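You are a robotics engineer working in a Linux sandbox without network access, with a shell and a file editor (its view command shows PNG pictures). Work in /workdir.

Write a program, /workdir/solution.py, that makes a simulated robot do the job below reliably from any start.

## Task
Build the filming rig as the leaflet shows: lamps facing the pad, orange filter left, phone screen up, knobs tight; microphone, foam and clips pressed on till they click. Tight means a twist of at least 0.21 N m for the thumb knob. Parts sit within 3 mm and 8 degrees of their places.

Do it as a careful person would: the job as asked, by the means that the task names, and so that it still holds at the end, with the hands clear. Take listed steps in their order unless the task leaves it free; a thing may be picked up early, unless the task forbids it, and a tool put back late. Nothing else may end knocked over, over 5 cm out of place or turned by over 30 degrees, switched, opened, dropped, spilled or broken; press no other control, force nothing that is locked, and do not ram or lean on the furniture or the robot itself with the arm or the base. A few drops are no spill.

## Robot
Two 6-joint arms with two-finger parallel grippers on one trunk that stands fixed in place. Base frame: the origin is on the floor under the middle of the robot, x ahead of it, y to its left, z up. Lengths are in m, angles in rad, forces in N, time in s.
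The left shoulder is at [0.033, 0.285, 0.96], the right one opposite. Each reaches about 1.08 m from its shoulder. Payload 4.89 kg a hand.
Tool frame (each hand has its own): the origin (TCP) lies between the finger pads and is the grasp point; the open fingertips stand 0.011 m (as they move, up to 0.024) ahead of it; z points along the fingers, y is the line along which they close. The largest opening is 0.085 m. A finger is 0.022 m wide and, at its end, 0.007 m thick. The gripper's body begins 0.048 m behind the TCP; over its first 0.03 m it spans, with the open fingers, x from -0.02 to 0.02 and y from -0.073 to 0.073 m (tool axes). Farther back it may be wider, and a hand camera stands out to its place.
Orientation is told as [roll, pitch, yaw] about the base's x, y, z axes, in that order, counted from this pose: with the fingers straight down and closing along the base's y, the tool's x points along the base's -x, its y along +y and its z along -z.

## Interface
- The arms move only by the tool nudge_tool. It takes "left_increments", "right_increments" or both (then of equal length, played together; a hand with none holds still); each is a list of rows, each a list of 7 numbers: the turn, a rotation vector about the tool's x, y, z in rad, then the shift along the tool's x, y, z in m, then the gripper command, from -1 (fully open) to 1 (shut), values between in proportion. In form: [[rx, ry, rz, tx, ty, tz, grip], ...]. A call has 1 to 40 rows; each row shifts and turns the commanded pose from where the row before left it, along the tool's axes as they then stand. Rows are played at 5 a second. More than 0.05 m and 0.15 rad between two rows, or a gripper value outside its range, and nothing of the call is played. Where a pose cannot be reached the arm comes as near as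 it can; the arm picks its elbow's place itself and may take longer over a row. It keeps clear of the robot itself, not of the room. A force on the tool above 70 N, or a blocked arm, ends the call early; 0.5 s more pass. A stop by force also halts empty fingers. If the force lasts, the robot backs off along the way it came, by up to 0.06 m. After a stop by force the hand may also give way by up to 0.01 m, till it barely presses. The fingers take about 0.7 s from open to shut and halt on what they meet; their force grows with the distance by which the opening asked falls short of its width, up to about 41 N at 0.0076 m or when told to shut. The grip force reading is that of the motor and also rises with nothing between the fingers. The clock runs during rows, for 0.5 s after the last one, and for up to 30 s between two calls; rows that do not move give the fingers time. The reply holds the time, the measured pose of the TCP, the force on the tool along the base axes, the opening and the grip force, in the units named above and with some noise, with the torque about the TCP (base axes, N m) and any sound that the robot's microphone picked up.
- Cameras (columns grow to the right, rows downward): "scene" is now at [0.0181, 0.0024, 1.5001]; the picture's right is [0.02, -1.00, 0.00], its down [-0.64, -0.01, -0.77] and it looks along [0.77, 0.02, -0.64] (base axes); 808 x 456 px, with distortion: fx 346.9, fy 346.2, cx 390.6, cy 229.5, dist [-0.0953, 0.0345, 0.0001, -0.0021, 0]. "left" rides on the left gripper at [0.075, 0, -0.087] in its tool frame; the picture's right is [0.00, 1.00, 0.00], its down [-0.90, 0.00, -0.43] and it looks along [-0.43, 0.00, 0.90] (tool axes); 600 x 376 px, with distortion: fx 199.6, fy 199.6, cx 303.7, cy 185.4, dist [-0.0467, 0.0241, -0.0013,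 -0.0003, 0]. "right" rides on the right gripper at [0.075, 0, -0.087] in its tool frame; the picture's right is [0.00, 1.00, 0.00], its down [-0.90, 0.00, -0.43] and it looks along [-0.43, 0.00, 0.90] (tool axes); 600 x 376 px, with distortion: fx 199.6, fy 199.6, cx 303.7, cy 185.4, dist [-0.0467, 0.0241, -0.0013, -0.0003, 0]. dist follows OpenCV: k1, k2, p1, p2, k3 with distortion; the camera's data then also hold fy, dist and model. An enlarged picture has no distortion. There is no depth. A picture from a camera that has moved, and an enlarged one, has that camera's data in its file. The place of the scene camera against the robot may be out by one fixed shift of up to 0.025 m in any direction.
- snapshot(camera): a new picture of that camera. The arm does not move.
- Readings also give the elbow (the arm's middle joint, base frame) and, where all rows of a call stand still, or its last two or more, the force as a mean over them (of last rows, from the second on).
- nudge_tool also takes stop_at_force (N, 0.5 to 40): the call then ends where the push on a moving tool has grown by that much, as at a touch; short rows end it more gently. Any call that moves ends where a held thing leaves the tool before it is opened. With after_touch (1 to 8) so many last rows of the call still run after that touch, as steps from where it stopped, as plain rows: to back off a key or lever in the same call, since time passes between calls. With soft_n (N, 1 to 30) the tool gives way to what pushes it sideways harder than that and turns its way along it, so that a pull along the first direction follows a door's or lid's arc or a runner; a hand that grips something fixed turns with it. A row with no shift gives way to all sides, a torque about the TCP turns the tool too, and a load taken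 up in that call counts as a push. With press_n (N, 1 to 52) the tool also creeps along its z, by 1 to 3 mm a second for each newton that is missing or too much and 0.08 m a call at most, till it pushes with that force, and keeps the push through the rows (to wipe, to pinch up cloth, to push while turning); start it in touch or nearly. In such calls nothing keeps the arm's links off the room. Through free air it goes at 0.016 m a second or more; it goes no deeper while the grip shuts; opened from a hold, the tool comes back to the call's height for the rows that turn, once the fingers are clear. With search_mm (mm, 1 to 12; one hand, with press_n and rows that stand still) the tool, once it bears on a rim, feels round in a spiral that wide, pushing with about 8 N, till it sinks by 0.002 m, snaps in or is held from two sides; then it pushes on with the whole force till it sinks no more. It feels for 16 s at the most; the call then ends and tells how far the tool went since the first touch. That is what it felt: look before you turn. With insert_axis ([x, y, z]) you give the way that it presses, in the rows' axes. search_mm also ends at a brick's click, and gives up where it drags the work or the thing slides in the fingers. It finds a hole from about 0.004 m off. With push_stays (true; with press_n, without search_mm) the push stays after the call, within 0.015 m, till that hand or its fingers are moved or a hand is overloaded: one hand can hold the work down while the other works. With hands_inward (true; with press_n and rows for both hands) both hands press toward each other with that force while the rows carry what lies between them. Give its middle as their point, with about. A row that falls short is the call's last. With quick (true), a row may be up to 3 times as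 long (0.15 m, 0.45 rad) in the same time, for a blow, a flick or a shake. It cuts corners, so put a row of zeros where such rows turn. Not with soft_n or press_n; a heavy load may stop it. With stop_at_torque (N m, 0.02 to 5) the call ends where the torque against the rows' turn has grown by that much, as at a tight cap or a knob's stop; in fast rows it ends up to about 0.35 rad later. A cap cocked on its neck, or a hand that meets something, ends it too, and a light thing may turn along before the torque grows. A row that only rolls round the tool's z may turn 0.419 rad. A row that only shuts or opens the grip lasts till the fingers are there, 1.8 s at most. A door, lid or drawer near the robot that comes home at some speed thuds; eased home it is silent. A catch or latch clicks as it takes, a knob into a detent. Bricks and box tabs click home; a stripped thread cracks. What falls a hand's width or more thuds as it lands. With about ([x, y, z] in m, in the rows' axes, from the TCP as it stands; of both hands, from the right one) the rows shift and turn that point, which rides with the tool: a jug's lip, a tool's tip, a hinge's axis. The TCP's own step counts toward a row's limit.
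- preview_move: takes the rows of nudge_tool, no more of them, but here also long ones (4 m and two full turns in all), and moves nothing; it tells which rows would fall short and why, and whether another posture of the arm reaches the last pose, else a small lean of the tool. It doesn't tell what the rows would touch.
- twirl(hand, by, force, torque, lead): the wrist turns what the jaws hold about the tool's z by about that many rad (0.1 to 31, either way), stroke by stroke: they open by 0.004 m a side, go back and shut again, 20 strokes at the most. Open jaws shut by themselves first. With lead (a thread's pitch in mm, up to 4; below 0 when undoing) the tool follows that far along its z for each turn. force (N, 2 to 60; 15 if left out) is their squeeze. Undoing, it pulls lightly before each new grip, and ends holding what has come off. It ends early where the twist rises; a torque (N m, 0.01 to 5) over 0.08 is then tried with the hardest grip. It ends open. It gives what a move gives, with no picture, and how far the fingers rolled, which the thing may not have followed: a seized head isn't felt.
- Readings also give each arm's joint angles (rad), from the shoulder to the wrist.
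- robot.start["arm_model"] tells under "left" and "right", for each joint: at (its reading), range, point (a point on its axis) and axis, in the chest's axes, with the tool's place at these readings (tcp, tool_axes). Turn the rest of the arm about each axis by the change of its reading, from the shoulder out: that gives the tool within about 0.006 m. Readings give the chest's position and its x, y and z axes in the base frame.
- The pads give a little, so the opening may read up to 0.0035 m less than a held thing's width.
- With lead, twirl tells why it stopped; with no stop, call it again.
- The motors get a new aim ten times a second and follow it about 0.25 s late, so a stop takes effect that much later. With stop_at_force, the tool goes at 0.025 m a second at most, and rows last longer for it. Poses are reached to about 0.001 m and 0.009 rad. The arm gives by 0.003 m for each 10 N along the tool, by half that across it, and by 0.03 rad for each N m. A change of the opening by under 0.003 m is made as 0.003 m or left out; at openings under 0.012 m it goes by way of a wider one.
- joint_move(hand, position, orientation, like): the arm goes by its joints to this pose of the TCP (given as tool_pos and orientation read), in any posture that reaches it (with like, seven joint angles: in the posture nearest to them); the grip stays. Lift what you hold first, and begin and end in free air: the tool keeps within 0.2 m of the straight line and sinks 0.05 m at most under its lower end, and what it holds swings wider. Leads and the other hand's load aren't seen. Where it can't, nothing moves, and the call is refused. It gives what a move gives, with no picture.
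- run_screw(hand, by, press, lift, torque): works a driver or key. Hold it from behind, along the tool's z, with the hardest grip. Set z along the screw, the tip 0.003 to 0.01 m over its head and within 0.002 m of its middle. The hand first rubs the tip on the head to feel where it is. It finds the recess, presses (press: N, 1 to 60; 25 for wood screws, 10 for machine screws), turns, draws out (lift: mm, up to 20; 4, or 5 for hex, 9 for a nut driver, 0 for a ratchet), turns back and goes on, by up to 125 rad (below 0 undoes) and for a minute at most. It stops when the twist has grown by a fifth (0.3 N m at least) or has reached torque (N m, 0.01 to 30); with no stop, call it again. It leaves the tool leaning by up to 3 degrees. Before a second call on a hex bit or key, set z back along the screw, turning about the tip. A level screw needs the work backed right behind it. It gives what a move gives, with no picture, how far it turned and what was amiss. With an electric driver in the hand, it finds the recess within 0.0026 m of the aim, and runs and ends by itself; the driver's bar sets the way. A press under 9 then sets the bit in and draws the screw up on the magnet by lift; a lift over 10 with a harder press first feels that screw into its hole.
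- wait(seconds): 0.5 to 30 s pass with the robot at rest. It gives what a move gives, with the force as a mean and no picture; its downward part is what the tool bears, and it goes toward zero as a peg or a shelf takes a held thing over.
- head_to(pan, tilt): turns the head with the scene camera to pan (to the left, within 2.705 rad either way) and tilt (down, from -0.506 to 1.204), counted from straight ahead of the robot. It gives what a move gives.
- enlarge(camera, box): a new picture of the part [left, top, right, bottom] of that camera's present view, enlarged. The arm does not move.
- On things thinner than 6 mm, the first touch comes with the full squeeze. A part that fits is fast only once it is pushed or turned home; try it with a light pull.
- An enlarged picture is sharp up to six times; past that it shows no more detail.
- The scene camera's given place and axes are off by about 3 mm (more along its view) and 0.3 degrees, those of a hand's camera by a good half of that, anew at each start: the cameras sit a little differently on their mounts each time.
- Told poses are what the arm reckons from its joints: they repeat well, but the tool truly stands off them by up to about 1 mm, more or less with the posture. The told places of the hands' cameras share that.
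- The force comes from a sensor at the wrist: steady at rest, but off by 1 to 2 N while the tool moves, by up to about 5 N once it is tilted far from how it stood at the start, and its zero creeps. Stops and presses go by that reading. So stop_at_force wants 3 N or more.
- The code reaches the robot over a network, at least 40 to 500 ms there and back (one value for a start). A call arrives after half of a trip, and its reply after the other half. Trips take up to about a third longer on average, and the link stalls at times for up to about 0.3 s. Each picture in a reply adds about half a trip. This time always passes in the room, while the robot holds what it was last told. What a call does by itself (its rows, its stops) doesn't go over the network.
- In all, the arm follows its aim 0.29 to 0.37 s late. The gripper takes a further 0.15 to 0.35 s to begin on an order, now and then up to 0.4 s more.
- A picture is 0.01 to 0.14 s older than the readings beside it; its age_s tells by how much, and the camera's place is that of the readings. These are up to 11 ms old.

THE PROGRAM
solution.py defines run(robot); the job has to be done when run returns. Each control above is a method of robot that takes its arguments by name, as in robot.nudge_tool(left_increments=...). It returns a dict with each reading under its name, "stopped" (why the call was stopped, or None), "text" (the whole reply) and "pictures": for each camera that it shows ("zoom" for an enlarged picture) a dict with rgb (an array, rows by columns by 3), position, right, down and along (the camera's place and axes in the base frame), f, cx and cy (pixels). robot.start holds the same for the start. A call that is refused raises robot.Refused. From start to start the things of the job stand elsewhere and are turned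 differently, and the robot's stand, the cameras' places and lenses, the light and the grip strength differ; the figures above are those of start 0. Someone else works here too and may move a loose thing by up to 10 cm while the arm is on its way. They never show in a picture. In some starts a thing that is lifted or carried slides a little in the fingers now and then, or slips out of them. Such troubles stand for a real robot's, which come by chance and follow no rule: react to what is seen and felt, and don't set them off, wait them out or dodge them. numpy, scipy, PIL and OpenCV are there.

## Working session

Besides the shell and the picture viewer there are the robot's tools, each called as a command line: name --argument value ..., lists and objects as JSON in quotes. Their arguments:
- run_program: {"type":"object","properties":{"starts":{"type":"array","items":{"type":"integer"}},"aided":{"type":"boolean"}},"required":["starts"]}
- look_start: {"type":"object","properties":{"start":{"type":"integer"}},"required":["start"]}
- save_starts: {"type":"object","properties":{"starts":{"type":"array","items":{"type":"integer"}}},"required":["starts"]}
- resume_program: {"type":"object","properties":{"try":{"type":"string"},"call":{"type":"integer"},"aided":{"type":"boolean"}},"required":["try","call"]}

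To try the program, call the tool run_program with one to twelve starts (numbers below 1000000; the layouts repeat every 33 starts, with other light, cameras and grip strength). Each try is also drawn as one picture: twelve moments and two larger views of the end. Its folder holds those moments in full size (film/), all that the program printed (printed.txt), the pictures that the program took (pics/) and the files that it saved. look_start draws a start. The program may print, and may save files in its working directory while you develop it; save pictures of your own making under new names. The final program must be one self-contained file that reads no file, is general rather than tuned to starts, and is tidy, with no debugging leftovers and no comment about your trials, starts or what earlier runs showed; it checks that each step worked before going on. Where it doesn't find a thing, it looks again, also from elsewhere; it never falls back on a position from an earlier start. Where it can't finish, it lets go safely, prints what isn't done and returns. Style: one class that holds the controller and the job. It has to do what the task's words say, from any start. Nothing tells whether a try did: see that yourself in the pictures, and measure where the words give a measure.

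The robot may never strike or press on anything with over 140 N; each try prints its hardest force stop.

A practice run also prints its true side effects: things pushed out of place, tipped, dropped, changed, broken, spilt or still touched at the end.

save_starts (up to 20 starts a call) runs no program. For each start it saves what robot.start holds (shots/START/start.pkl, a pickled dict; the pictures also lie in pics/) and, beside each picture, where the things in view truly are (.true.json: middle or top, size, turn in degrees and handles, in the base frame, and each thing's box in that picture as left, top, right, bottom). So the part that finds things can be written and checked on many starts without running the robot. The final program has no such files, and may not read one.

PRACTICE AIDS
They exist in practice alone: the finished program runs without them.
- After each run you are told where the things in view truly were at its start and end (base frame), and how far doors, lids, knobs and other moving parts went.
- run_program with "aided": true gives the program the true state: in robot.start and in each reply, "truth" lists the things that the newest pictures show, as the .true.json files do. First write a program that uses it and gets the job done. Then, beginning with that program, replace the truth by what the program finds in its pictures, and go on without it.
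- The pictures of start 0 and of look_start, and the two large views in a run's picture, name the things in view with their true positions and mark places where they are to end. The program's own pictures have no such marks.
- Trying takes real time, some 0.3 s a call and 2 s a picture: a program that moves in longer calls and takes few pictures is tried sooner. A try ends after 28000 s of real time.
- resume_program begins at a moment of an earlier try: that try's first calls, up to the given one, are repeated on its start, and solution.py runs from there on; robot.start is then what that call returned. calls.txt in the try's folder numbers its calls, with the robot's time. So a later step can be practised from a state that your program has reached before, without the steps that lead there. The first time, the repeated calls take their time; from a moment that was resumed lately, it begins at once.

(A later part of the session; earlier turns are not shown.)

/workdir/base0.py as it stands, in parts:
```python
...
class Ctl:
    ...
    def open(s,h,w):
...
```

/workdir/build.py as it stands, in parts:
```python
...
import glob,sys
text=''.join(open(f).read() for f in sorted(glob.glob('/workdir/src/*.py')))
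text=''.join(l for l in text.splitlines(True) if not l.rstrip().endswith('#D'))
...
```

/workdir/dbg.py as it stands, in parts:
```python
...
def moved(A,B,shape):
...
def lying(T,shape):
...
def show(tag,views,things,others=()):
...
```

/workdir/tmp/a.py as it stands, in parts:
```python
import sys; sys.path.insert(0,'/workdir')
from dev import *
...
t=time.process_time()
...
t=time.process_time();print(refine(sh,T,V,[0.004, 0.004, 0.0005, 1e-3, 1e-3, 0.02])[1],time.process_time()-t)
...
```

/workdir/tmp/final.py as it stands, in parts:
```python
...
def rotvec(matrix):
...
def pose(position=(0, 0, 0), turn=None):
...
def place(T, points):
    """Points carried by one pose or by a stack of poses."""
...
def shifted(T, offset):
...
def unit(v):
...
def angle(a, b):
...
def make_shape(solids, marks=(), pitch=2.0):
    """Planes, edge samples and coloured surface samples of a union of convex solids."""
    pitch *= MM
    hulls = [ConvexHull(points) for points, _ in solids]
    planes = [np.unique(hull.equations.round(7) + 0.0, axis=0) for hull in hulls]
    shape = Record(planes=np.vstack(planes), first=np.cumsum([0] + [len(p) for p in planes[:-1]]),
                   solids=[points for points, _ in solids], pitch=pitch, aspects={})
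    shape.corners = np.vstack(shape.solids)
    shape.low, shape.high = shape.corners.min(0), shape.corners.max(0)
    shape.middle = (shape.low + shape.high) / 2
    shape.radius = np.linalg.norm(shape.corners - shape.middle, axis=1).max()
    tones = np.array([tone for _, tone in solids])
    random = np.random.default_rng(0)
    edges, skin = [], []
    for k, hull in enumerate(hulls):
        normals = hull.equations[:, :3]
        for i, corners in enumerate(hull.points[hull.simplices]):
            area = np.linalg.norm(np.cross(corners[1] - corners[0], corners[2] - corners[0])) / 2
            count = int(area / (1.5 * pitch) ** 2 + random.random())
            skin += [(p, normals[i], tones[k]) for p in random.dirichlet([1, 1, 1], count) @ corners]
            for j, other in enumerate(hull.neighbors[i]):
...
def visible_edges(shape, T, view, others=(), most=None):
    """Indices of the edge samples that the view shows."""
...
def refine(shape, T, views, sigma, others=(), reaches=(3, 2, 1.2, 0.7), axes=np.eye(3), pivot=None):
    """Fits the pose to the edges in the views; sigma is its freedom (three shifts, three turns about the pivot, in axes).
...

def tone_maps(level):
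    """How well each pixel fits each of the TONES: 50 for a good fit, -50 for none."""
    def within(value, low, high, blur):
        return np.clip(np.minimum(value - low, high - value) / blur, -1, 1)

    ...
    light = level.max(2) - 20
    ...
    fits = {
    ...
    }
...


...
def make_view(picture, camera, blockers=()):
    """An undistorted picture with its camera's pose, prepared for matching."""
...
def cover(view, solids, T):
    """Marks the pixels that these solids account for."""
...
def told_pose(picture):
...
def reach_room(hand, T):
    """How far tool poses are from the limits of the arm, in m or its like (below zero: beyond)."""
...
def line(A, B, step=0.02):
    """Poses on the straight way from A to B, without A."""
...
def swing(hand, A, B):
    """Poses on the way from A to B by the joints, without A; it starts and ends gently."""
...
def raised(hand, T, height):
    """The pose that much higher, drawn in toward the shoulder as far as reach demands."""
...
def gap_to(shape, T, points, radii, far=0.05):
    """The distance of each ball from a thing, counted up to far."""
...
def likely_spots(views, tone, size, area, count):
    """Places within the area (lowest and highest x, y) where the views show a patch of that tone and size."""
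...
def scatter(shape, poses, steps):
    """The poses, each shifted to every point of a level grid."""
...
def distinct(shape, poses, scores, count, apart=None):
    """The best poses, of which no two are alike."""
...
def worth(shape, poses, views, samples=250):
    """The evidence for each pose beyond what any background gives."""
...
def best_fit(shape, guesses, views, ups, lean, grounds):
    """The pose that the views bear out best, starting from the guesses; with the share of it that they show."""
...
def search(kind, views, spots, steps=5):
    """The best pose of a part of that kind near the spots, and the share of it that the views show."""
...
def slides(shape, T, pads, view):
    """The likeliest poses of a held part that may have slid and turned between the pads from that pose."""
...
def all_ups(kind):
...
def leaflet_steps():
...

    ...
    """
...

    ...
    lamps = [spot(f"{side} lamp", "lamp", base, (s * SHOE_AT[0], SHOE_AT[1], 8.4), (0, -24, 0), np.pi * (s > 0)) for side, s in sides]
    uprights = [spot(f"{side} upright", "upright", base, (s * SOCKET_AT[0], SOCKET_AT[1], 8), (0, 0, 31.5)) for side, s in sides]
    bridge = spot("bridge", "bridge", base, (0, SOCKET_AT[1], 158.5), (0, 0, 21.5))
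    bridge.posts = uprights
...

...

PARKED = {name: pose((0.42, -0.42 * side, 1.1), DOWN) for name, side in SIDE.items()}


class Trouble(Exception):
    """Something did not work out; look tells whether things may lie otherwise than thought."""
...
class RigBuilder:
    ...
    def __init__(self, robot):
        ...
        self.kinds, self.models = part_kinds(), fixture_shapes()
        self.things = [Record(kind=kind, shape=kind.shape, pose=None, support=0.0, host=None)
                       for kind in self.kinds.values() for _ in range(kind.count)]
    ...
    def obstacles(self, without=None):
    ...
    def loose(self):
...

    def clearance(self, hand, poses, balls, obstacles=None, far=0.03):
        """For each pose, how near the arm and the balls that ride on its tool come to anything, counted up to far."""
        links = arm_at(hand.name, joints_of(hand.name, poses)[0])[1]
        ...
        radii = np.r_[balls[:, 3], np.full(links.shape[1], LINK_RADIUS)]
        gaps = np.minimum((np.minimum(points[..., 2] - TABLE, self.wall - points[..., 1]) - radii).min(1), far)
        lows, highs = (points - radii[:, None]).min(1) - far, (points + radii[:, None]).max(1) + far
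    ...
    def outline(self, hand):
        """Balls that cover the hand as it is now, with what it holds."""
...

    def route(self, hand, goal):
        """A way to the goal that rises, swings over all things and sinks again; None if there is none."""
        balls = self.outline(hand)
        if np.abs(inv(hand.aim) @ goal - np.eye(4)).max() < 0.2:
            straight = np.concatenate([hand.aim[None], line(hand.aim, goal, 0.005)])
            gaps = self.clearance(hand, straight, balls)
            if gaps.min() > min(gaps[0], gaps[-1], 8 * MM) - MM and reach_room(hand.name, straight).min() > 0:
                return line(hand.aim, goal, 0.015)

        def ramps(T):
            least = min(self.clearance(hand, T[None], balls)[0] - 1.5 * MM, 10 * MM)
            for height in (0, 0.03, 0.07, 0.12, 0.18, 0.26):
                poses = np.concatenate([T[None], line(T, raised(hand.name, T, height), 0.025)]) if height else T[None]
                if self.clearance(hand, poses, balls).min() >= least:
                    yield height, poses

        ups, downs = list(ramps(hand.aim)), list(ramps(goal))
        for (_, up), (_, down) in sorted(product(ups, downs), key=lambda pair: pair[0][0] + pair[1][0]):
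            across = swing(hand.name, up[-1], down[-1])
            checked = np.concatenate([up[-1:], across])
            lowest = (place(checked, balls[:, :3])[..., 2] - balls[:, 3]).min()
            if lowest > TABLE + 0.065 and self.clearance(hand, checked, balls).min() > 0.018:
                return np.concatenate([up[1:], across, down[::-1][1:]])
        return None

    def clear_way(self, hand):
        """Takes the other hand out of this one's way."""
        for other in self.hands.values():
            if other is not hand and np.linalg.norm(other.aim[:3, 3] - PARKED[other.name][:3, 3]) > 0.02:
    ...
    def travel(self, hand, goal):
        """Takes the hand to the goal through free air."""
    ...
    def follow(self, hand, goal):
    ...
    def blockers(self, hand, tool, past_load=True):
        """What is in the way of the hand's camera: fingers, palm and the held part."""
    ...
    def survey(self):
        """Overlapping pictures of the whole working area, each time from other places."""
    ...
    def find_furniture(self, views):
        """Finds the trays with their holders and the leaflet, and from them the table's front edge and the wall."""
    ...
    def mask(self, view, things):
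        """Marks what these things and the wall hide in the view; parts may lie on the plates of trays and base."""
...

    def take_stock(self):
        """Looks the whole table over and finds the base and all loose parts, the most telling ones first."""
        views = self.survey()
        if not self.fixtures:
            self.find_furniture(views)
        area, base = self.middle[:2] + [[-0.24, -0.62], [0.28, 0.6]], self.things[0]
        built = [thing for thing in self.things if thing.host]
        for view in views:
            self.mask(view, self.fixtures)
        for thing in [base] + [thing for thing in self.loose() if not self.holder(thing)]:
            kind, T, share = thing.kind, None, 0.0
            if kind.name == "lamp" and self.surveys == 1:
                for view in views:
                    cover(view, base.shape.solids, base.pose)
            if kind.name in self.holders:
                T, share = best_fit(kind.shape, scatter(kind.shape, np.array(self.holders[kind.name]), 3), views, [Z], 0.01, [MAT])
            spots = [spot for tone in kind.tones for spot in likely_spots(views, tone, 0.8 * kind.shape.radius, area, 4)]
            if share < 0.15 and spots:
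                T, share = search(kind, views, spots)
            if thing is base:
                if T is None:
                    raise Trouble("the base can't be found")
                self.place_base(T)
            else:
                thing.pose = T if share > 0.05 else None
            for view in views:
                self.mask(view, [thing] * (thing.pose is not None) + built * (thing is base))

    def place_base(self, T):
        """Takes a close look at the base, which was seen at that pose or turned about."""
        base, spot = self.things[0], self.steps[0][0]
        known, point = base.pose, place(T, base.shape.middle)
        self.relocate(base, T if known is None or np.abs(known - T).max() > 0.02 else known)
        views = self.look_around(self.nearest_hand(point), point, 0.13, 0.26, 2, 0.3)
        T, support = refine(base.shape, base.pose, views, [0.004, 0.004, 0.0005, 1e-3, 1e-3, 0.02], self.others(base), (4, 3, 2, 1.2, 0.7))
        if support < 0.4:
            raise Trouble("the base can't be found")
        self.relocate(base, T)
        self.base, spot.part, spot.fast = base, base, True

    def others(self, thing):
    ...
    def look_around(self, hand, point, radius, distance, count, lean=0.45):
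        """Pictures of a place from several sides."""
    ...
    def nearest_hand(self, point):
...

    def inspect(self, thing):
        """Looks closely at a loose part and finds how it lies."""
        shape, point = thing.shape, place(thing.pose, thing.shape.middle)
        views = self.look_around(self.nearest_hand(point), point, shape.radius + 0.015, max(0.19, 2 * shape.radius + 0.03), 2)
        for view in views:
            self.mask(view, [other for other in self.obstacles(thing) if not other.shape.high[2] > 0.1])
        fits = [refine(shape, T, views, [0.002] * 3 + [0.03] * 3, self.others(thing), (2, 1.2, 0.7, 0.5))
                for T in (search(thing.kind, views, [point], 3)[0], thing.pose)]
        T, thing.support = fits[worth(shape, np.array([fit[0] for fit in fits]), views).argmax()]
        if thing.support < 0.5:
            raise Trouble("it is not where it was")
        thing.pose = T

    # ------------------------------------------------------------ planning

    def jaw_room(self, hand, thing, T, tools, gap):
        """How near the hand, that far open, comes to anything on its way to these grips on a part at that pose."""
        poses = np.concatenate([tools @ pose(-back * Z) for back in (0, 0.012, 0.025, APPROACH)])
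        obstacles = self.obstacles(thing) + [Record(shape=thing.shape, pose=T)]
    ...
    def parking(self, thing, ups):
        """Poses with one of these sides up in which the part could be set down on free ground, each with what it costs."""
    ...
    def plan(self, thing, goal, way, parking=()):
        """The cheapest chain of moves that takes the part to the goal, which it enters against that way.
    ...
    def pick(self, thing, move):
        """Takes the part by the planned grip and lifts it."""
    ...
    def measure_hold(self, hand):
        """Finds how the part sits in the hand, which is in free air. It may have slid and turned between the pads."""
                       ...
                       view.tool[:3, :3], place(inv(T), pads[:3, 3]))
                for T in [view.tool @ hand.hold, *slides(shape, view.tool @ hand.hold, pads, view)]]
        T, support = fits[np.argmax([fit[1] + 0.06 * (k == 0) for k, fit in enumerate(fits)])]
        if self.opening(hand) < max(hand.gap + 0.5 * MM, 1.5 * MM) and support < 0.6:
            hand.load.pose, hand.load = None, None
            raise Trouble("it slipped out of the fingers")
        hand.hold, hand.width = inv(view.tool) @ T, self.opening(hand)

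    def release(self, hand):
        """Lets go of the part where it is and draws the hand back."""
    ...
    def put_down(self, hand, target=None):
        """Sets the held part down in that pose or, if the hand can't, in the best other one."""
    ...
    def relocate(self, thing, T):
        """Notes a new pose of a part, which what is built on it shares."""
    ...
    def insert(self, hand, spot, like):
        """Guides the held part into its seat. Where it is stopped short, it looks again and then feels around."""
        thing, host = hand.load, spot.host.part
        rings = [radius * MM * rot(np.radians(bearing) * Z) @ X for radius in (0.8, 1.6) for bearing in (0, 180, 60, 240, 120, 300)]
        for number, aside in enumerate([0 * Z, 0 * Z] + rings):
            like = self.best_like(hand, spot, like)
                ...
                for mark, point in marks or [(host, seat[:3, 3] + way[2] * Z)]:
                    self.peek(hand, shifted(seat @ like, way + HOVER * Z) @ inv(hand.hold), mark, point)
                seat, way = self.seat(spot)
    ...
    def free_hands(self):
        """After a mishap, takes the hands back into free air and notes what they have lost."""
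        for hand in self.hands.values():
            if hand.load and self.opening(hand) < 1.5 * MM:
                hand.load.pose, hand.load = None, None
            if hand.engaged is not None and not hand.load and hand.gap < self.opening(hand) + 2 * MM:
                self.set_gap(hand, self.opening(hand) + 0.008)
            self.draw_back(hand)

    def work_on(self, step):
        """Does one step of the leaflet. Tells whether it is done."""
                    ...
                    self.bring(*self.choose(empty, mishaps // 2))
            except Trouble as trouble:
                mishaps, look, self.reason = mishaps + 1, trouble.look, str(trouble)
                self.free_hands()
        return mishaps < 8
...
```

```bash
cd /workdir; cat > ed.py <<'EOF'
import re,glob
def _where(test):
    hits=[p for p in sorted(glob.glob('/workdir/src/*.py')) if test(open(p).read())]
    return hits[0] if len(hits)==1 else None
def sub(*pairs):
    """replaces unique texts anywhere in src; reports and goes on where it can't"""
    for a,b in zip(pairs[::2],pairs[1::2]):
        p=_where(lambda s:a in s)
        if not p or open(p).read().count(a)!=1: print('!! NOT REPLACED:',a[:150]); continue
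        s=open(p).read(); open(p,'w').write(s.replace(a,b))
def fn(name,text):
    """replaces the function or method of that name"""
    pat=r'(?m)^( *)def '+name+r'\('; p=_where(lambda s:re.search(pat,s))
    if not p: print('!! NO FUNCTION',name); return
    s=open(p).read(); m=re.search(pat,s)
    e=re.search(r'\n\n+(?= {0,%d}\S)'%len(m[1]),s[m.end():])
    end=m.end()+e.start() if e else len(s.rstrip('\n'))
    open(p,'w').write(s[:m.start()]+text.strip('\n')+s[end:] if text.strip() else s[:m.start()]+s[end:].lstrip('\n'))
EOF
cat > tmp/e.py <<'EOF'
import sys; sys.path.insert(0,'/workdir')
from ed import *
sub('''solids=[points for points, _ in solids], pitch=pitch, aspects={})''','''solids=[points for points, _ in solids], tones=[tone for _, tone in solids], pitch=pitch, aspects={})''',
'''    tones = np.array([tone for _, tone in solids])
''','''    tones = np.array(shape.tones)
''',
'''(s * SOCKET_AT[0], SOCKET_AT[1], 8), (0, 0, 31.5))''','''(s * SOCKET_AT[0], SOCKET_AT[1], 9.8), (0, 0, 29.7))''',
'''(0, SOCKET_AT[1], 158.5), (0, 0, 21.5))''','''(0, SOCKET_AT[1], 160), (0, 0, 21.5))''',
'''def tone_maps(level):''','''def insight(shape, T, view, others, pivot):
    """How firmly the edges near the pivot that a view would show pin the pose down (shifts, then turns about the pivot)."""
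    index = visible_edges(shape, T, view, others)
    points = place(T, shape.edge[index])
    rays = points - view.pose[:3, 3]
    normals = unit(np.cross(rays, shape.tangent[index] @ T[:3, :3].T))
    noise = np.linalg.norm(rays, axis=1) / 80 * np.hypot(1, np.linalg.norm(points - pivot, axis=1) / 0.04)
    J = np.c_[normals, np.cross(points - pivot, normals)] * (shape.weight[index] / noise)[:, None]
    return J.T @ J


def tone_maps(level):''')
fn('slides','''
def wander(shape, T, views, frame, spread):
    """The likeliest poses of a part that may have shifted and turned from that pose, by about that spread in the frame's axes."""
    random, best = np.random.default_rng(2), T[None]
    for scales, tries, count in (([0.25, 1], 400 * np.count_nonzero(spread), 12), ([0.25], 120, 6), ([0.08], 120, 3)):
        moves = random.normal(size=(tries * len(best), 6)) * spread * random.choice(scales, (tries * len(best), 6))
        motions = np.tile(np.eye(4), (len(moves), 1, 1))
        motions[:, :3, :3], motions[:, :3, 3] = rot(moves[:, 3:]), moves[:, :3]
        trial = np.concatenate([best, frame @ motions @ inv(frame) @ np.repeat(best, tries, 0)])
        best = distinct(shape, trial, worth(shape, trial, views, 120), count, 3 * MM)
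    return best
''')
sub('''support=0.0, host=None)''','''support=0.0, host=None, hint=None)''',
'''    def clearance(self, hand, poses, balls, obstacles=None, far=0.03):
        """For each pose, how near the arm and the balls that ride on its tool come to anything, counted up to far."""''',
'''    def clearance(self, hand, poses, balls, obstacles=None, far=0.03, passing=False):
        """For each pose, how near the arm and the balls that ride on its tool come to anything, counted up to far.

        In passing the arm may use some of the berth that is given to the wall.
        """''',
'''self.wall - points[..., 1]) - radii)''','''self.wall + 0.03 * passing - points[..., 1]) - radii)''')
fn('route','''
    def route(self, hand, goal):
        """A way to the goal that rises, swings over all things and sinks again; None if there is none."""
        balls = self.outline(hand)

        def room(poses):
            return self.clearance(hand, poses, balls, passing=True)

        def ramps(T):
            least = min(room(T[None])[0] - 1.5 * MM, 10 * MM)
            for height in (0, 0.03, 0.07, 0.12, 0.18, 0.26):
                poses = np.concatenate([T[None], line(T, raised(hand.name, T, height), 0.025)]) if height else T[None]
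                if room(poses).min() >= least:
                    yield height, poses

        if np.abs(inv(hand.aim) @ goal - np.eye(4)).max() < 0.2:
            straight = np.concatenate([hand.aim[None], line(hand.aim, goal, 0.005)])
            gaps = room(straight)
            if gaps.min() > min(gaps[0], gaps[-1], 8 * MM) - MM and reach_room(hand.name, straight).min() > 0:
                return line(hand.aim, goal, 0.015)
        pairs = sorted(product(ramps(hand.aim), ramps(goal)), key=lambda pair: pair[0][0] + pair[1][0])
        for stops, ((_, up), (_, down)) in product(([], [OVERHEAD[hand.name]]), pairs):
            stops = [up[-1], *stops, down[-1]]
            across = np.concatenate([up[-1:]] + [swing(hand.name, A, B) for A, B in zip(stops, stops[1:])])
            if (place(across, balls[:, :3])[..., 2] - balls[:, 3]).min() > TABLE + 0.065 and room(across).min() > 0.018:
                return np.concatenate([up[1:], across[1:], down[::-1][1:]])
        return None
''')
sub('''1.1), DOWN) for name, side in SIDE.items()}
''','''1.1), DOWN) for name, side in SIDE.items()}
OVERHEAD = {name: pose((0.65, -0.2 * side, 1.15), DOWN) for name, side in SIDE.items()}
''')
fn('shoot','''
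    def window(self, hand, tool, point, radius):
        """The middle and half the size of the part of the camera's picture that shows the surroundings of a point."""
        lens = hand.lens
        seen = place(inv(tool @ hand.mount), point)
        ray = seen[:2] / seen[2]
        middle = lens["f"] * ray * (1 + lens["dist"][0] * (ray @ ray) + lens["dist"][1] * (ray @ ray) ** 2)
        size = np.array(lens["rgb"].shape[1::-1])
        half = size / 2 * np.clip(2 * lens["f"] * radius / seen[2] / size[1], 0.167, 1)
        return np.clip(middle + [lens["cx"], lens["cy"]], half, size - half), half

    def imagine(self, hand, tool, point, radius):
        """The view, without its picture, that shoot would give from that pose of the tool."""
        lens, (middle, half) = hand.lens, self.window(hand, tool, point, radius)
        zoom = len(lens["rgb"]) / 2 / half[1]
        return Record(rgb=lens["rgb"], pose=tool @ hand.mount, f=zoom * lens["f"], blockers=self.blockers(hand, tool),
                      centre=zoom * ([lens["cx"], lens["cy"]] - middle + half))

    def shoot(self, hand, point, radius, past_load=True):
        """An enlarged picture of the surroundings of a point, from where the hand is."""
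        middle, half = self.window(hand, hand.aim, point, radius)
        picture = self.robot.enlarge(camera=hand.name, box=np.r_[middle - half, middle + half].tolist())["pictures"]["zoom"]
        tool = told_pose(picture) @ inv(hand.told_mount)
        view = make_view(picture, tool @ hand.mount, self.blockers(hand, tool, past_load))
        view.tool = tool
        return view
''')
fn('take_stock','''
    def take_stock(self):
        """Looks the whole table over and finds the base and all loose parts, the most telling ones first."""
        views = self.survey()
        if not self.fixtures:
            self.find_furniture(views)
        for view in views:
            self.mask(view, self.fixtures)
        area, found = self.middle[:2] + [[-0.24, -0.62], [0.28, 0.6]], []
        self.find_base(views, area)
        for view in views:
            self.mask(view, [self.base] + [thing for thing in self.things if thing.host])
        for thing in [thing for thing in self.loose() if not self.holder(thing)]:
            if thing.kind.name == "lamp" and self.surveys == 1:
                for view in views:
                    cover(view, self.base.shape.solids, self.base.pose)
            T = self.find(thing, views, area, found)
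            log("stock", thing.kind.name, "" if T is None else lying(T, thing.shape), "" if T is None or thing.pose is None else moved(thing.pose, T, thing.shape))  #D
            thing.pose = T
            if T is not None:
                found.append(place(T, thing.shape.middle))
                for view in views:
                    self.mask(view, [thing])
        show("survey", views, [(t.shape, t.pose) for t in self.obstacles() if hasattr(t, "kind")])  #D

    def find(self, thing, views, area, taken):
        """The pose of a loose part that is not at one of the points taken by others; None if the views don't show it."""
        kind, shape = thing.kind, thing.shape

        def free(T):
            return all(np.linalg.norm(place(T, shape.middle) - point) > 0.012 for point in taken)

        if self.aloft(thing) and refine(shape, thing.pose, views, [0.002] * 3 + [0.03] * 3, self.others(thing))[1] > 0.5:
            return thing.pose
        fits = []
        for holder in filter(free, self.holders.get(kind.name, []) if thing.hint is None else []):
            T, share = best_fit(shape, scatter(shape, holder[None], 3), views, [Z], 0.01, [MAT])
            fits.append((share + 0.1, T))
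        spots = [spot for tone in kind.tones for spot in likely_spots(views, tone, 0.8 * shape.radius, area, 4)]
        if thing.hint is not None:
            spots += [thing.hint + shape.radius * 0.6 * np.array([x, y, 0]) for x, y in product((-1, 0, 1), repeat=2)]
        if spots and not any(share > 0.25 for share, _ in fits):
            fits.append(search(kind, views, spots)[::-1])
        log("  shares", np.array([fit[0] for fit in fits]))  #D
        return max((fit for fit in fits if fit[0] > 0.05 and free(fit[1])), key=lambda fit: fit[0], default=(0, None))[1]

    def aloft(self, thing):
        """Whether a loose part was last seen on top of something."""
        return thing.pose is not None and place(thing.pose, thing.shape.corners)[:, 2].min() > MAT + 0.016
''')
fn('place_base','''
    def find_base(self, views, area):
        """Finds the base, with what is built on it, and takes a close look at it."""
        base, spot = self.things[0], self.steps[0][0]
        rig, T = Record(**vars(base.kind)), base.pose
        if self.base is None:
            T = search(rig, views, likely_spots(views, "slate", 0.13, area, 4) or [self.middle])[0]
        else:
            rig.shape = make_shape([(place(inv(T) @ thing.pose, points), tone) for thing in self.things if thing.host or thing is base
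                                    for points, tone in zip(thing.shape.solids, thing.shape.tones)], pitch=4)
            fits = [refine(rig.shape, guess, views, [0.004, 0.004, 0.0005, 1e-3, 1e-3, 0.02])
                    for guess in (T, search(rig, views, [place(T, rig.shape.middle)])[0])]
            log("rig", np.array([fit[1] for fit in fits]), moved(T, fits[1][0], base.shape))  #D
            T = fits[int(fits[1][1] > fits[0][1] + 0.1)][0]
        self.relocate(base, T)
        point = place(T, base.shape.middle)
        views = self.look_around(self.nearest_hand(point), point, 0.13, 0.2 + 1.5 * rig.shape.high[2], 2, 0.3)
        T, support = refine(rig.shape, T, views, [0.004, 0.004, 0.0005, 1e-3, 1e-3, 0.02], (), (4, 3, 2, 1.2, 0.7))
        log("base", support, moved(base.pose, T, base.shape), lying(T, base.shape)); show("base", views, [(rig.shape, T)])  #D
        if support < 0.5:
            raise Trouble("the base can't be found")
        self.relocate(base, T)
        self.base, spot.part, spot.fast = base, base, True
''')
fn('inspect','''
    def inspect(self, thing):
        """Looks closely at a loose part and finds how it lies."""
        shape, point = thing.shape, place(thing.pose, thing.shape.middle)
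        views = self.look_around(self.nearest_hand(point), point, shape.radius + 0.015, max(0.19, 2 * shape.radius + 0.03), 2)
        if self.aloft(thing):
            guesses = wander(shape, thing.pose, views, pose(point), [0.008] * 3 + [0.3] * 3)
        else:
            for view in views:
                self.mask(view, [other for other in self.obstacles(thing) if not other.shape.high[2] > 0.1])
            guesses = search(thing.kind, views, [point], 3)[:1]
        fits = [refine(shape, T, views, [0.002] * 3 + [0.03] * 3, self.others(thing), (2, 1.2, 0.7, 0.5)) for T in (*guesses, thing.pose)]
        T, thing.support = fits[np.argmax(worth(shape, np.array([T for T, _ in fits]), views) * [1 + support for _, support in fits])]
        log("inspect", thing.kind.name, "support %.2f of" % thing.support, np.array([f[1] for f in fits]), moved(thing.pose, T, shape), lying(T, shape)); show("inspect", views, [(shape, T)])  #D
        if thing.support < 0.5:
            raise Trouble("it is not where it was")
        thing.pose = T
''')
sub('''*slides(shape, view.tool @ hand.hold, pads, view)]]
        T, support = fits[np.argmax([fit[1] + 0.06 * (k == 0) for k, fit in enumerate(fits)])]''',
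'''*wander(shape, view.tool @ hand.hold, [view], pads, [0.01, 0, 0.01, 0, 0.5, 0])]]
        T, support = fits[0] if fits[0][1] > 0.75 else fits[np.argmax([fit[1] + 0.12 * (k == 0) for k, fit in enumerate(fits)])]''',
'''            hand.load.pose, hand.load = None, None
            raise Trouble("it slipped out of the fingers")''','''            self.lose(hand)
            raise Trouble("it slipped out of the fingers")''',
'''    def release(self, hand):''','''    def lose(self, hand):
        """Notes that the part is gone from the hand and has to be looked for around here."""
        hand.load.pose, hand.load.hint, hand.load = None, hand.aim[:3, 3].copy(), None

    def release(self, hand):''',
'''                hand.load.pose, hand.load = None, None
            if hand.engaged''','''                self.lose(hand)
            if hand.engaged''',
'''                    self.peek(hand, shifted(seat @ like, way + HOVER * Z) @ inv(hand.hold), mark, point)''',
'''                    self.peek(hand, shifted(seat @ like, way + HOVER * Z) @ inv(hand.hold), mark, point, radius)''',
'''        thing, host = hand.load, spot.host.part
        rings''','''        thing, host = hand.load, spot.host.part
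        radius = 0.05 if spot.posts else max(0.05, thing.shape.high[:2].max() + 0.02)
        rings''',
'''rings = [radius * MM * rot(np.radians(bearing) * Z) @ X for radius in (0.8, 1.6)''','''rings = [size * MM * rot(np.radians(bearing) * Z) @ X for size in (0.8, 1.6)''',
)
fn('peek','''
    def peek(self, hand, tool, host, point, radius):
        """Measures the host around that point, looking past the held part from two sides with the tool turned as given."""
        around = (point - place(tool @ hand.hold, hand.load.shape.middle)) * [1, 1, 0]
        offsets = np.array(list(product(*[np.arange(-3, 4) * 0.018] * 2, (0.012, 0.03, 0.055))))
        poses = shifted(np.tile(tool, (len(offsets), 1, 1)), around + offsets)
        poses = poses[reach_room(hand.name, poses) > 0.002]
        poses = poses[self.clearance(hand, poses, self.outline(hand)) > 7 * MM]
        others, sigma = self.others(host), np.array([0.002, 0.002, 0.001, 0.006, 0.006, 0.01])
        if len(poses) > 1:
            insights = np.array([insight(host.shape, host.pose, self.imagine(hand, T, point, radius), others, point) for T in poses])
            spreads = np.linalg.inv(insights[:, None] + insights + np.diag(sigma ** -2.0))[..., [0, 1, 2], [0, 1, 2]] @ [1, 1, 0.3]
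            away = np.linalg.norm(poses[:, :3, 3] - tool[:3, 3] - around, axis=1)
            costs = np.log(spreads) + 3 * (away[:, None] + away) + 9 * np.eye(len(poses))
            views = []
            for T in poses[list(np.unravel_index(costs.argmin(), costs.shape))]:
                self.travel(hand, T)
                views.append(self.shoot(hand, point, radius))
            log("  peek spread %.2f" % (1000 * np.sqrt(spreads.flat[costs.argmin()])))  #D
        else:
            views = self.look_around(hand, point, radius + 0.02, 0.22, 2, 0.3)
        T, support = refine(host.shape, host.pose, views, sigma, others, (3, 2, 1.2, 0.7, 0.5), pivot=place(inv(host.pose), point))
        log("host", host.kind.name, len(views), "support %.2f" % support, "d", 1000 * (place(T @ inv(host.pose), point) - point), "r", np.degrees(rotvec(T[:3, :3] @ host.pose[:3, :3].T)), "lean", np.degrees(T[:2, 2])); show("host", views, [(host.shape, T)], others)  #D
        if support < 0.45:
            raise Trouble("the rig is not where it was")
        self.relocate(host, T)
''')
fn('bring','''
    def set_aside(self, thing):
        """Moves a loose part that is in the way to free ground."""
        self.inspect(thing)
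        up = max(all_ups(thing.kind), key=lambda way: thing.pose[2, :3] @ way)
        options = [option for option in self.parking(thing, [up]) if np.linalg.norm((option[0] - thing.pose)[:3, 3]) > 0.06]
        for target, _ in sorted(options, key=lambda option: option[1])[:40]:
            move = self.plan(thing, target, LIFT * Z)[1]
            if move:
                self.pick(thing, move)
                return self.put_down(move.hand, move.target)
        raise Trouble("another part is in the way")

    def neighbours(self, thing, T, within):
        """The other loose parts that come that near to a part at that pose, the nearest first."""
        points = place(T, np.vstack([thing.shape.edge, thing.shape.skin]))
        gaps = [(gap_to(other.shape, other.pose, points, 0.0).min(), other) for other in self.loose()
                if other is not thing and other.pose is not None and not self.holder(other)]
        return [other for gap, other in sorted(gaps, key=lambda pair: pair[0]) if gap < within]

    def bring(self, thing, spot):
        """Takes a part to its place, by way of regrips where it needs them."""
        if self.holder(thing):
            self.measure_hold(self.holder(thing))
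            return self.fit(self.holder(thing), spot, np.eye(4))
        for other in self.neighbours(thing, self.seat(spot)[0], 4 * MM):
            self.set_aside(other)
        for _ in range(5):
            self.inspect(thing)
            seat, way = self.seat(spot)
            cost, move = self.plan(thing, seat, way)
            if cost > 2:
                cost, move = self.plan(thing, seat, way, self.parking(thing, thing.kind.stands))
            if move is None:
                crowd = self.neighbours(thing, thing.pose, 0.04) + self.neighbours(thing, seat, 0.04)
                if not crowd:
                    raise Trouble("no grip serves")
                self.set_aside(crowd[0])
                continue
            log("PLAN", spot.name, "%.2f" % cost, move.hand.name, move.count, "tilt", np.degrees([angle((T @ move.grip)[:3, 2], -Z) for T in (thing.pose, move.target)]), "w", 1000 * move.width)  #D
            self.pick(thing, move)
            if move.last:
                return self.fit(move.hand, spot, inv(seat) @ move.target)
            self.put_down(move.hand, move.target)
        raise Trouble("it can't be stood up")
''')
sub('''            except Trouble as trouble:
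                log("TROUBLE", step[0].kind, trouble)  #D
                mishaps, look, self.reason = mishaps + 1, trouble.look, str(trouble)''',
'''            except (Trouble, self.robot.Refused) as trouble:
                log("TROUBLE", step[0].kind, trouble)  #D
                mishaps, look, self.reason = mishaps + 1, getattr(trouble, "look", True), str(trouble)''',
'''        for hand in self.hands.values():
            if hand.load:
                self.put_down(hand)
            self.clear_way(hand)
''','''        for hand in self.hands.values():
            try:
                if hand.load:
                    self.put_down(hand)
                self.follow(hand, PARKED[hand.name])
            except (Trouble, self.robot.Refused) as trouble:
                print(f"The {hand.name} hand stays where it is, as {trouble}.")
''')
EOF
python tmp/e.py; OMP_NUM_THREADS=1 python tmp/a.py
```

```text
19
0.5005392130000006 6394 1120
0 0.41757144028841925 d [ 0.5  0.5 -0.6] r [ 0.1 -0.1 -0.2] 26.439181327999997
0.05 0.4177964523386431 d [ 0.5  0.5 -0.6] r [ 0.1 -0.1 -0.2] 2.6246253690000003
0.1 0.41875156045474193 d [ 0.5  0.5 -0.6] r [ 0.1 -0.1 -0.2] 2.503235898
0.7839220984648869 0.23806941800000203
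553.388
```

```bash
cd /workdir; cat > sm.py <<'EOF'
"""sm.py RUN: anomalies of all logs of a run"""
import sys,glob,re
def nums(s): return [float(x) for x in re.findall(r'-?\d+\.?\d*',s)]
for f in sorted(glob.glob(f'/workdir/logs/{sys.argv[1]}*.log'),key=lambda f:(f.split('_')[0],int(f.split('start')[1][:-4]))):
    L=open(f).read().splitlines(); out=[]; kind=''; res=0; tries=0
    for l in L:
        m=re.match(r'\s*(\d+)\s+(\d+) +(.*)',l)
        if not m: out.append(l[:160]); continue
        n,t=m[1],m[3]; bad=False
        if t.startswith('PLAN'): kind=t[5:].split(' 0.')[0].split(' 1.')[0][:14]; bad=not re.search(r'(left|right) 1 tilt',t)
        elif t.startswith(('TROUBLE','PUT','Traceback','rig ')): bad=True
        elif t.startswith('inspect'):
            v=nums(t.split(' d [')[1]); bad=nums(t)[0]<.7 or max(map(abs,v[:3]))>9
        elif t.startswith('pick'): v=nums(t.split('support')[1]); bad=v[0]<.7 or max(map(abs,v[1:4]))>2.5
        elif t.startswith('hold'): v=nums(t.split(' d [')[1]); bad=nums(t)[0]<.78 or max(map(abs,v[:3]))>1.5 or max(map(abs,v[3:6]))>2
        elif t.startswith('host'): v=nums(t.split('support')[1]); bad=v[0]<.65 or max(map(abs,v[1:4]))>2.5
        elif t.startswith('IN '): v=nums(t); bad=v[2]>1.9
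        elif t.startswith('RESULT'): v=nums(t); res+=1; bad=v[1]<.65 or max(map(abs,v[2:5]))>1.6 or v[5]>2.5
        elif t.startswith('PUSHED'): bad=nums(t)[0]>24
        elif t.startswith('base'): bad=nums(t)[0]<.7
        elif t.startswith('stock'): bad=len(t)<25
        elif t.startswith('play'):
            h=re.search(r'heard=(.*?)( \w+=|$)',t); s=re.search(r'stopped=(.*)',t)
            bad=bool(h and not re.fullmatch(r"[\[\]' ]*(a )?(snap|click)[^,]*",h[1])) or bool(s and 'FORCE' not in s[1] and 'torque' not in s[1])
            t=re.sub(r'miss .* F ','F ',t)
        if bad: out.append(f'{n} [{kind}] '+re.sub(r' +',' ',t)[:int(sys.argv[2]) if len(sys.argv)>2 else 140])
    p=f.replace('logs','runs')[:-4]+'/printed.txt'
    try: p=open(p).read().strip()[-100:]
    except OSError: p='(running)'
    print('==',f.split('/')[-1][:-4],'results',res,'|',' '.join(L[-1].split()[:2]),L[-1].split('real')[-1] if 'real' in L[-1] else '','|',p)
    lim=int(sys.argv[3]) if len(sys.argv)>3 else 22
    for o in out[:lim]: print('  ',o)
    if len(out)>lim: print('   ... %d more'%(len(out)-lim))
EOF
python sm.py 019_start15 140 12
(while true; do echo $(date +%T) $(free -m | awk '/Mem/{print $3}') $(ps -eo rss,cmd | grep -c "[p]ython") ; sleep 10; done > /tmp/mem.log 2>&1 &) ; sleep 1
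```

```text
== 019_start15 results 17 | 1116 2792  1553 cpu 135 | Not done, as the base can't be found: left clip, right clip.
   299 [blue filter] IN 0 6 short 37.3 off [ 0.9 -1.5 37.3] r [-0.1 -0.3 0.1] F [-0.3 0.3 0.2]
   365 [right upright] IN 0 6 short 2.0 off [ 0.3 -0.6 2. ] r [-0.1 0. -0.2] F [-0.9 -0.7 1.5]
   366 [right upright] IN 0 14 short 2.0 off [ 0.7 -1.2 2. ] r [-0.2 -0.3 -0.2] F [-0.7 -0.1 1.8]
   379 [right upright] IN 1 6 short 2.2 off [ 0.5 -0.5 2.2] r [-0.1 -0.1 -0.2] F [-1. -0.6 1.7]
   380 [right upright] IN 1 14 short 2.2 off [ 0.6 -0.5 2.2] r [-0.1 -0.3 -0.2] F [-0.8 -0.4 1.8]
   390 [right upright] IN 2 6 short 2.0 off [ 0.8 -0.6 2. ] r [-0.1 -0.3 -0.2] F [ 0.4 -0.2 1.6]
   393 [right upright] RESULT right upright 1 0.90 [0.22 0.25 1.95] 0.5 deg
   720 [right clip] hold [0.92 0.96 0.99] d [-4.2 -0. -0. ] r [ -0.1 -28.4 0.2] open 70.7
   742 [right clip] PUSHED 28 [-0.4 -0.1 2.6]
   748 [right clip] PUSHED 34 [-0.7 -0.4 2.7]
   754 [right clip] PUSHED 40 [0.3 0.2 3.6]
   757 [right clip] RESULT right clip 1 0.40 [0.45 0.49 0.85] 0.8 deg
   ... 33 more
```

run_program --starts '[0,7,26,1,2,3]'

```text
start 0: the program ran to its end; ended at 1250 s after 532 calls; force stops 0; side effects: none; picture: runs/020_start0/film.png
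truly, at the start (base frame, m): rig base middle [0.824, 0.054, 0.76], turned -90.0 degrees; linen stage pad middle [0.934, 0.349, 0.754], turned -3.0 degrees; shoe lamp middle [0.675, 0.228, 0.772], turned 144.0 degrees; lamp battery middle [0.69, 0.316, 0.767], turned 59.0 degrees; orange lamp filter middle [0.795, 0.348, 0.774], turned -91.0 degrees; rig upright middle [0.949, 0.261, 0.834], turned -91.0 degrees; shoe lamp middle [0.722, -0.174, 0.772], turned 73.0 degrees; lamp battery middle [0.844, -0.424, 0.745], turned 82.0 degrees; blue lamp filter middle [0.795, -0.23, 0.774], turned -90.0 degrees; rig upright middle [0.95, -0.145, 0.834], turned -90.0 degrees; phone bridge middle [0.831, 0.462, 0.764], turned -1.0 degrees; phone middle [0.78, -0.335, 0.76], turned 0.0 degrees; microphone middle [0.94, -0.335, 0.792], turned -90.0 degrees; foam windshield middle [0.94, -0.245, 0.765], turned -90.0 degrees; thumb knob middle [0.748, 0.266, 0.757], turned -173.0 degrees; phone clip middle [0.811, 0.206, 0.752], turned 79.0 degrees
truly, at the end (base frame, m): rig base middle [0.824, 0.054, 0.76], turned -90.0 degrees; linen stage pad middle [0.814, 0.054, 0.756], turned 89.0 degrees; shoe lamp middle [0.675, 0.228, 0.772], turned 144.0 degrees; lamp battery middle [0.69, 0.316, 0.767], turned 59.0 degrees; orange lamp filter middle [0.795, 0.348, 0.774], turned -91.0 degrees; rig upright middle [0.949, 0.261, 0.834], turned -91.0 degrees; shoe lamp middle [0.722, -0.174, 0.772], turned 73.0 degrees; lamp battery middle [0.844, -0.424, 0.745], turned 82.0 degrees; blue lamp filter middle [0.795, -0.23, 0.774], turned -90.0 degrees; rig upright middle [0.95, -0.145, 0.834], turned -90.0 degrees; phone bridge middle [0.831, 0.462, 0.764], turned -1.0 degrees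; phone middle [0.78, -0.335, 0.76], turned 0.0 degrees; microphone middle [0.683, -0.461, 0.784], turned 97.0 degrees; foam windshield middle [0.94, -0.245, 0.765], turned -90.0 degrees; thumb knob middle [0.748, 0.266, 0.757], turned -173.0 degrees; phone clip middle [0.811, 0.206, 0.752], turned 79.0 degrees
Not done, as it is not where it was: microphone, foam, left lamp, right lamp, left battery, right battery, orange filter, blue filter, left upright, right upright, bridge, left knob, right knob, phone, left clip, right clip.

start 7: the program ran to its end; ended at 1740 s after 724 calls; force stops 0; side effects: none; picture: runs/020_start7/film.png
truly, at the start (base frame, m): rig base middle [0.781, -0.012, 0.76], turned -169.0 degrees; linen stage pad middle [0.869, 0.326, 0.754], turned -91.0 degrees; shoe lamp middle [0.61, 0.166, 0.76], turned 128.0 degrees; lamp battery middle [0.729, 0.147, 0.753], turned -176.0 degrees; orange lamp filter middle [0.756, 0.314, 0.774], turned -87.0 degrees; rig upright middle [0.915, 0.236, 0.834], turned -87.0 degrees; shoe lamp middle [0.587, -0.224, 0.756], turned 18.0 degrees; lamp battery middle [0.851, -0.459, 0.745], turned 95.0 degrees; blue lamp filter middle [0.745, -0.28, 0.774], turned -90.0 degrees; rig upright middle [0.9, -0.195, 0.834], turned -90.0 degrees; phone bridge middle [0.864, 0.425, 0.754], turned -4.0 degrees; phone middle [0.73, -0.385, 0.76], turned 0.0 degrees; microphone middle [0.89, -0.385, 0.792], turned -90.0 degrees; foam windshield middle [0.881, -0.335, 0.765], turned -29.0 degrees; thumb knob middle [0.665, 0.262, 0.757], turned 150.0 degrees; phone clip middle [0.788, 0.224, 0.757], turned -133.0 degrees
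truly, at the end (base frame, m): rig base middle [0.781, -0.012, 0.76], turned -169.0 degrees; linen stage pad middle [0.78, -0.002, 0.756], turned 11.0 degrees; shoe lamp middle [0.855, 0.054, 0.774], turned -169.0 degrees; lamp battery middle [0.682, 0.021, 0.794], turned -169.0 degrees; orange lamp filter middle [0.843, 0.052, 0.788], turned 11.0 degrees; rig upright middle [0.679, -0.062, 0.836], turned 101.0 degrees; shoe lamp middle [0.688, 0.022, 0.774], turned 11.0 degrees; lamp battery middle [0.861, 0.055, 0.794], turned -169.0 degrees; blue lamp filter middle [0.699, 0.025, 0.788], turned -169.0 degrees; rig upright middle [0.895, -0.021, 0.836], turned -169.0 degrees; phone bridge middle [0.845, -0.012, 0.792], turned -162.0 degrees; phone middle [0.73, -0.385, 0.76], turned 0.0 degrees; microphone middle [0.74, -0.085, 0.794], turned 103.0 degrees; foam windshield middle [0.74, -0.085, 0.837], turned 146.0 degrees; thumb knob middle [0.702, 0.219, 0.757], turned 147.0 degrees; phone clip middle [0.788, 0.224, 0.757], turned -133.0 degrees
Not done, as it is not where it was: bridge, left knob, right knob, phone, left clip, right clip.

start 26: the program ran to its end; ended at 2823 s after 1053 calls; force stops 0; side effects: none; picture: runs/020_start26/film.png
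truly, at the start (base frame, m): rig base middle [0.911, 0.163, 0.76], turned -86.0 degrees; linen stage pad middle [0.968, 0.467, 0.754], turned -88.0 degrees; shoe lamp middle [0.753, 0.417, 0.772], turned 49.0 degrees; lamp battery middle [0.787, 0.29, 0.745], turned 5.0 degrees; orange lamp filter middle [0.845, 0.45, 0.774], turned -90.0 degrees; rig upright middle [1.0, 0.365, 0.834], turned -90.0 degrees; shoe lamp middle [0.782, -0.08, 0.772], turned -141.0 degrees; lamp battery middle [0.693, -0.173, 0.745], turned -5.0 degrees; blue lamp filter middle [0.845, -0.13, 0.774], turned -90.0 degrees; rig upright middle [1.0, -0.045, 0.834], turned -90.0 degrees; phone bridge middle [0.948, 0.578, 0.754], turned -34.0 degrees; phone middle [0.83, -0.235, 0.76], turned 0.0 degrees; microphone middle [0.99, -0.235, 0.792], turned -90.0 degrees; foam windshield middle [0.952, -0.324, 0.755], turned -11.0 degrees; thumb knob middle [0.865, 0.396, 0.757], turned 111.0 degrees; phone clip middle [0.951, 0.399, 0.757], turned -91.0 degrees
truly, at the end (base frame, m): rig base middle [0.911, 0.163, 0.76], turned -86.0 degrees; linen stage pad middle [0.901, 0.162, 0.756], turned -86.0 degrees; shoe lamp middle [0.855, 0.243, 0.774], turned -86.0 degrees; lamp battery middle [0.855, 0.249, 0.794], turned -86.0 degrees; orange lamp filter middle [0.877, 0.299, 0.75], turned -86.0 degrees; rig upright middle [1.0, 0.365, 0.834], turned -90.0 degrees; shoe lamp middle [0.869, 0.074, 0.774], turned 94.0 degrees; lamp battery middle [0.869, 0.067, 0.794], turned -86.0 degrees; blue lamp filter middle [0.867, 0.085, 0.788], turned -86.0 degrees; rig upright middle [1.0, -0.045, 0.834], turned -90.0 degrees; phone bridge middle [0.948, 0.578, 0.754], turned -34.0 degrees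; phone middle [0.83, -0.235, 0.76], turned 0.0 degrees; microphone middle [0.98, 0.113, 0.794], turned -132.0 degrees; foam windshield middle [0.98, 0.113, 0.837], turned -20.0 degrees; thumb knob middle [0.865, 0.396, 0.757], turned 111.0 degrees; phone clip middle [0.951, 0.399, 0.757], turned -91.0 degrees
Not done, as no grip serves: orange filter, left upright, right upright, bridge, left knob, right knob, phone, left clip, right clip.

start 1: the program ran to its end; ended at 1661 s after 664 calls; force stops 0; side effects: none; picture: runs/020_start1/film.png
truly, at the start (base frame, m): rig base middle [0.86, 0.01, 0.76], turned -90.0 degrees; linen stage pad middle [0.932, 0.346, 0.754], turned -95.0 degrees; shoe lamp middle [0.686, 0.244, 0.772], turned -103.0 degrees; lamp battery middle [0.67, 0.372, 0.75], turned 173.0 degrees; orange lamp filter middle [0.808, 0.344, 0.774], turned -97.0 degrees; rig upright middle [0.952, 0.241, 0.834], turned -97.0 degrees; shoe lamp middle [0.748, -0.184, 0.772], turned -137.0 degrees; lamp battery middle [0.7, -0.291, 0.767], turned 5.0 degrees; blue lamp filter middle [0.796, -0.271, 0.774], turned -92.0 degrees; rig upright middle [0.954, -0.192, 0.834], turned -92.0 degrees; phone bridge middle [0.98, 0.414, 0.76], turned -4.0 degrees; phone middle [0.777, -0.375, 0.76], turned -2.0 degrees; microphone middle [0.937, -0.381, 0.792], turned -92.0 degrees; foam windshield middle [0.933, -0.248, 0.765], turned -37.0 degrees; thumb knob middle [0.823, 0.239, 0.757], turned -88.0 degrees; phone clip middle [0.754, 0.248, 0.753], turned -14.0 degrees
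truly, at the end (base frame, m): rig base middle [0.86, 0.01, 0.76], turned -90.0 degrees; linen stage pad middle [0.85, 0.009, 0.756], turned -90.0 degrees; shoe lamp middle [0.81, 0.095, 0.774], turned -90.0 degrees; lamp battery middle [0.811, 0.101, 0.794], turned 90.0 degrees; orange lamp filter middle [0.81, 0.083, 0.788], turned -90.0 degrees; rig upright middle [0.952, 0.241, 0.834], turned -97.0 degrees; shoe lamp middle [0.81, -0.075, 0.774], turned 90.0 degrees; lamp battery middle [0.811, -0.081, 0.794], turned 90.0 degrees; blue lamp filter middle [0.65, -0.462, 0.742], turned -93.0 degrees; rig upright middle [0.954, -0.192, 0.834], turned -92.0 degrees; phone bridge middle [0.98, 0.414, 0.76], turned -4.0 degrees; phone middle [0.777, -0.375, 0.76], turned -2.0 degrees; microphone middle [0.924, -0.045, 0.794], turned -159.0 degrees; foam windshield middle [0.924, -0.045, 0.837], turned -3.0 degrees; thumb knob middle [0.823, 0.239, 0.757], turned -88.0 degrees; phone clip middle [0.754, 0.248, 0.753], turned -14.0 degrees
Not done, as it is not where it was: blue filter, left upright, right upright, bridge, left knob, right knob, phone, left clip, right clip.

start 2: the program ran to its end; ended at 2087 s after 877 calls; force stops 0; side effects: none; picture: runs/020_start2/film.png
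truly, at the start (base frame, m): rig base middle [0.763, 0.069, 0.76], turned -89.0 degrees; linen stage pad middle [0.877, 0.378, 0.754], turned -89.0 degrees; shoe lamp middle [0.663, 0.308, 0.772], turned -12.0 degrees; lamp battery middle [0.619, 0.402, 0.759], turned -123.0 degrees; orange lamp filter middle [0.753, 0.363, 0.774], turned -91.0 degrees; rig upright middle [0.907, 0.276, 0.834], turned -91.0 degrees; shoe lamp middle [0.679, -0.188, 0.772], turned -7.0 degrees; lamp battery middle [0.887, -0.278, 0.767], turned -111.0 degrees; blue lamp filter middle [0.745, -0.23, 0.774], turned -90.0 degrees; rig upright middle [0.9, -0.145, 0.834], turned -90.0 degrees; phone bridge middle [0.79, 0.477, 0.764], turned -1.0 degrees; phone middle [0.73, -0.335, 0.76], turned 0.0 degrees; microphone middle [0.89, -0.335, 0.792], turned -90.0 degrees; foam windshield middle [0.797, -0.437, 0.755], turned -131.0 degrees; thumb knob middle [0.829, 0.287, 0.757], turned 62.0 degrees; phone clip middle [0.926, 0.232, 0.753], turned -90.0 degrees
truly, at the end (base frame, m): rig base middle [0.763, 0.07, 0.76], turned -89.0 degrees; linen stage pad middle [0.753, 0.07, 0.756], turned 91.0 degrees; shoe lamp middle [0.713, 0.154, 0.774], turned -89.0 degrees; lamp battery middle [0.713, 0.16, 0.794], turned -89.0 degrees; orange lamp filter middle [0.713, 0.142, 0.788], turned -89.0 degrees; rig upright middle [0.791, 0.18, 0.836], turned -90.0 degrees; shoe lamp middle [0.715, -0.015, 0.774], turned 91.0 degrees; lamp battery middle [0.716, -0.022, 0.794], turned -89.0 degrees; blue lamp filter middle [0.715, -0.003, 0.788], turned -89.0 degrees; rig upright middle [0.795, -0.04, 0.836], turned 180.0 degrees; phone bridge middle [0.793, 0.069, 0.906], turned -89.0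 degrees; phone middle [0.793, 0.069, 0.912], turned -89.0 degrees; microphone middle [0.828, 0.015, 0.794], turned 178.0 degrees; foam windshield middle [0.828, 0.015, 0.837], turned -73.0 degrees; thumb knob middle [0.791, 0.18, 0.917], turned 39.0 degrees; phone clip middle [0.792, 0.109, 0.913], turned 91.0 degrees
The rig is built.

start 3: the program ran to its end; ended at 836 s after 379 calls; force stops 0; side effects: none; picture: runs/020_start3/film.png
truly, at the start (base frame, m): rig base middle [0.752, 0.018, 0.76], turned -12.0 degrees; linen stage pad middle [0.891, 0.298, 0.754], turned -87.0 degrees; shoe lamp middle [0.652, 0.191, 0.772], turned 136.0 degrees; lamp battery middle [0.614, 0.328, 0.745], turned -132.0 degrees; orange lamp filter middle [0.769, 0.279, 0.774], turned -89.0 degrees; rig upright middle [0.925, 0.197, 0.834], turned -89.0 degrees; shoe lamp middle [0.636, -0.18, 0.772], turned 136.0 degrees; lamp battery middle [0.668, -0.445, 0.759], turned 99.0 degrees; blue lamp filter middle [0.745, -0.28, 0.774], turned -90.0 degrees; rig upright middle [0.9, -0.195, 0.834], turned -90.0 degrees; phone bridge middle [0.764, 0.389, 0.761], turned -174.0 degrees; phone middle [0.73, -0.385, 0.76], turned 0.0 degrees; microphone middle [0.89, -0.385, 0.792], turned -90.0 degrees; foam windshield middle [0.895, -0.334, 0.765], turned 180.0 degrees; thumb knob middle [0.768, 0.165, 0.757], turned -10.0 degrees; phone clip middle [0.845, 0.2, 0.757], turned 1.0 degrees
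truly, at the end (base frame, m): rig base middle [0.753, 0.019, 0.76], turned -11.0 degrees; linen stage pad middle [0.751, 0.009, 0.756], turned 168.0 degrees; shoe lamp middle [0.66, -0.013, 0.774], turned -11.0 degrees; lamp battery middle [0.614, 0.328, 0.745], turned -132.0 degrees; orange lamp filter middle [0.769, 0.279, 0.774], turned -89.0 degrees; rig upright middle [0.925, 0.197, 0.834], turned -89.0 degrees; shoe lamp middle [0.826, -0.047, 0.774], turned 168.0 degrees; lamp battery middle [0.833, -0.048, 0.794], turned 168.0 degrees; blue lamp filter middle [0.745, -0.28, 0.774], turned -90.0 degrees; rig upright middle [0.9, -0.195, 0.834], turned -90.0 degrees; phone bridge middle [0.764, 0.389, 0.761], turned -174.0 degrees; phone middle [0.73, -0.385, 0.76], turned 0.0 degrees; microphone middle [0.819, 0.07, 0.794], turned -134.0 degrees; foam windshield middle [0.819, 0.07, 0.837], turned 56.0 degrees; thumb knob middle [0.768, 0.165, 0.757], turned -10.0 degrees; phone clip middle [0.845, 0.2, 0.757], turned 1.0 degrees
The right hand stays where it is, as the arm was held up on its way.
Not done, as the arm was held up on its way: left battery, orange filter, blue filter, left upright, right upright, bridge, left knob, right knob, phone, left clip, right clip.
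```

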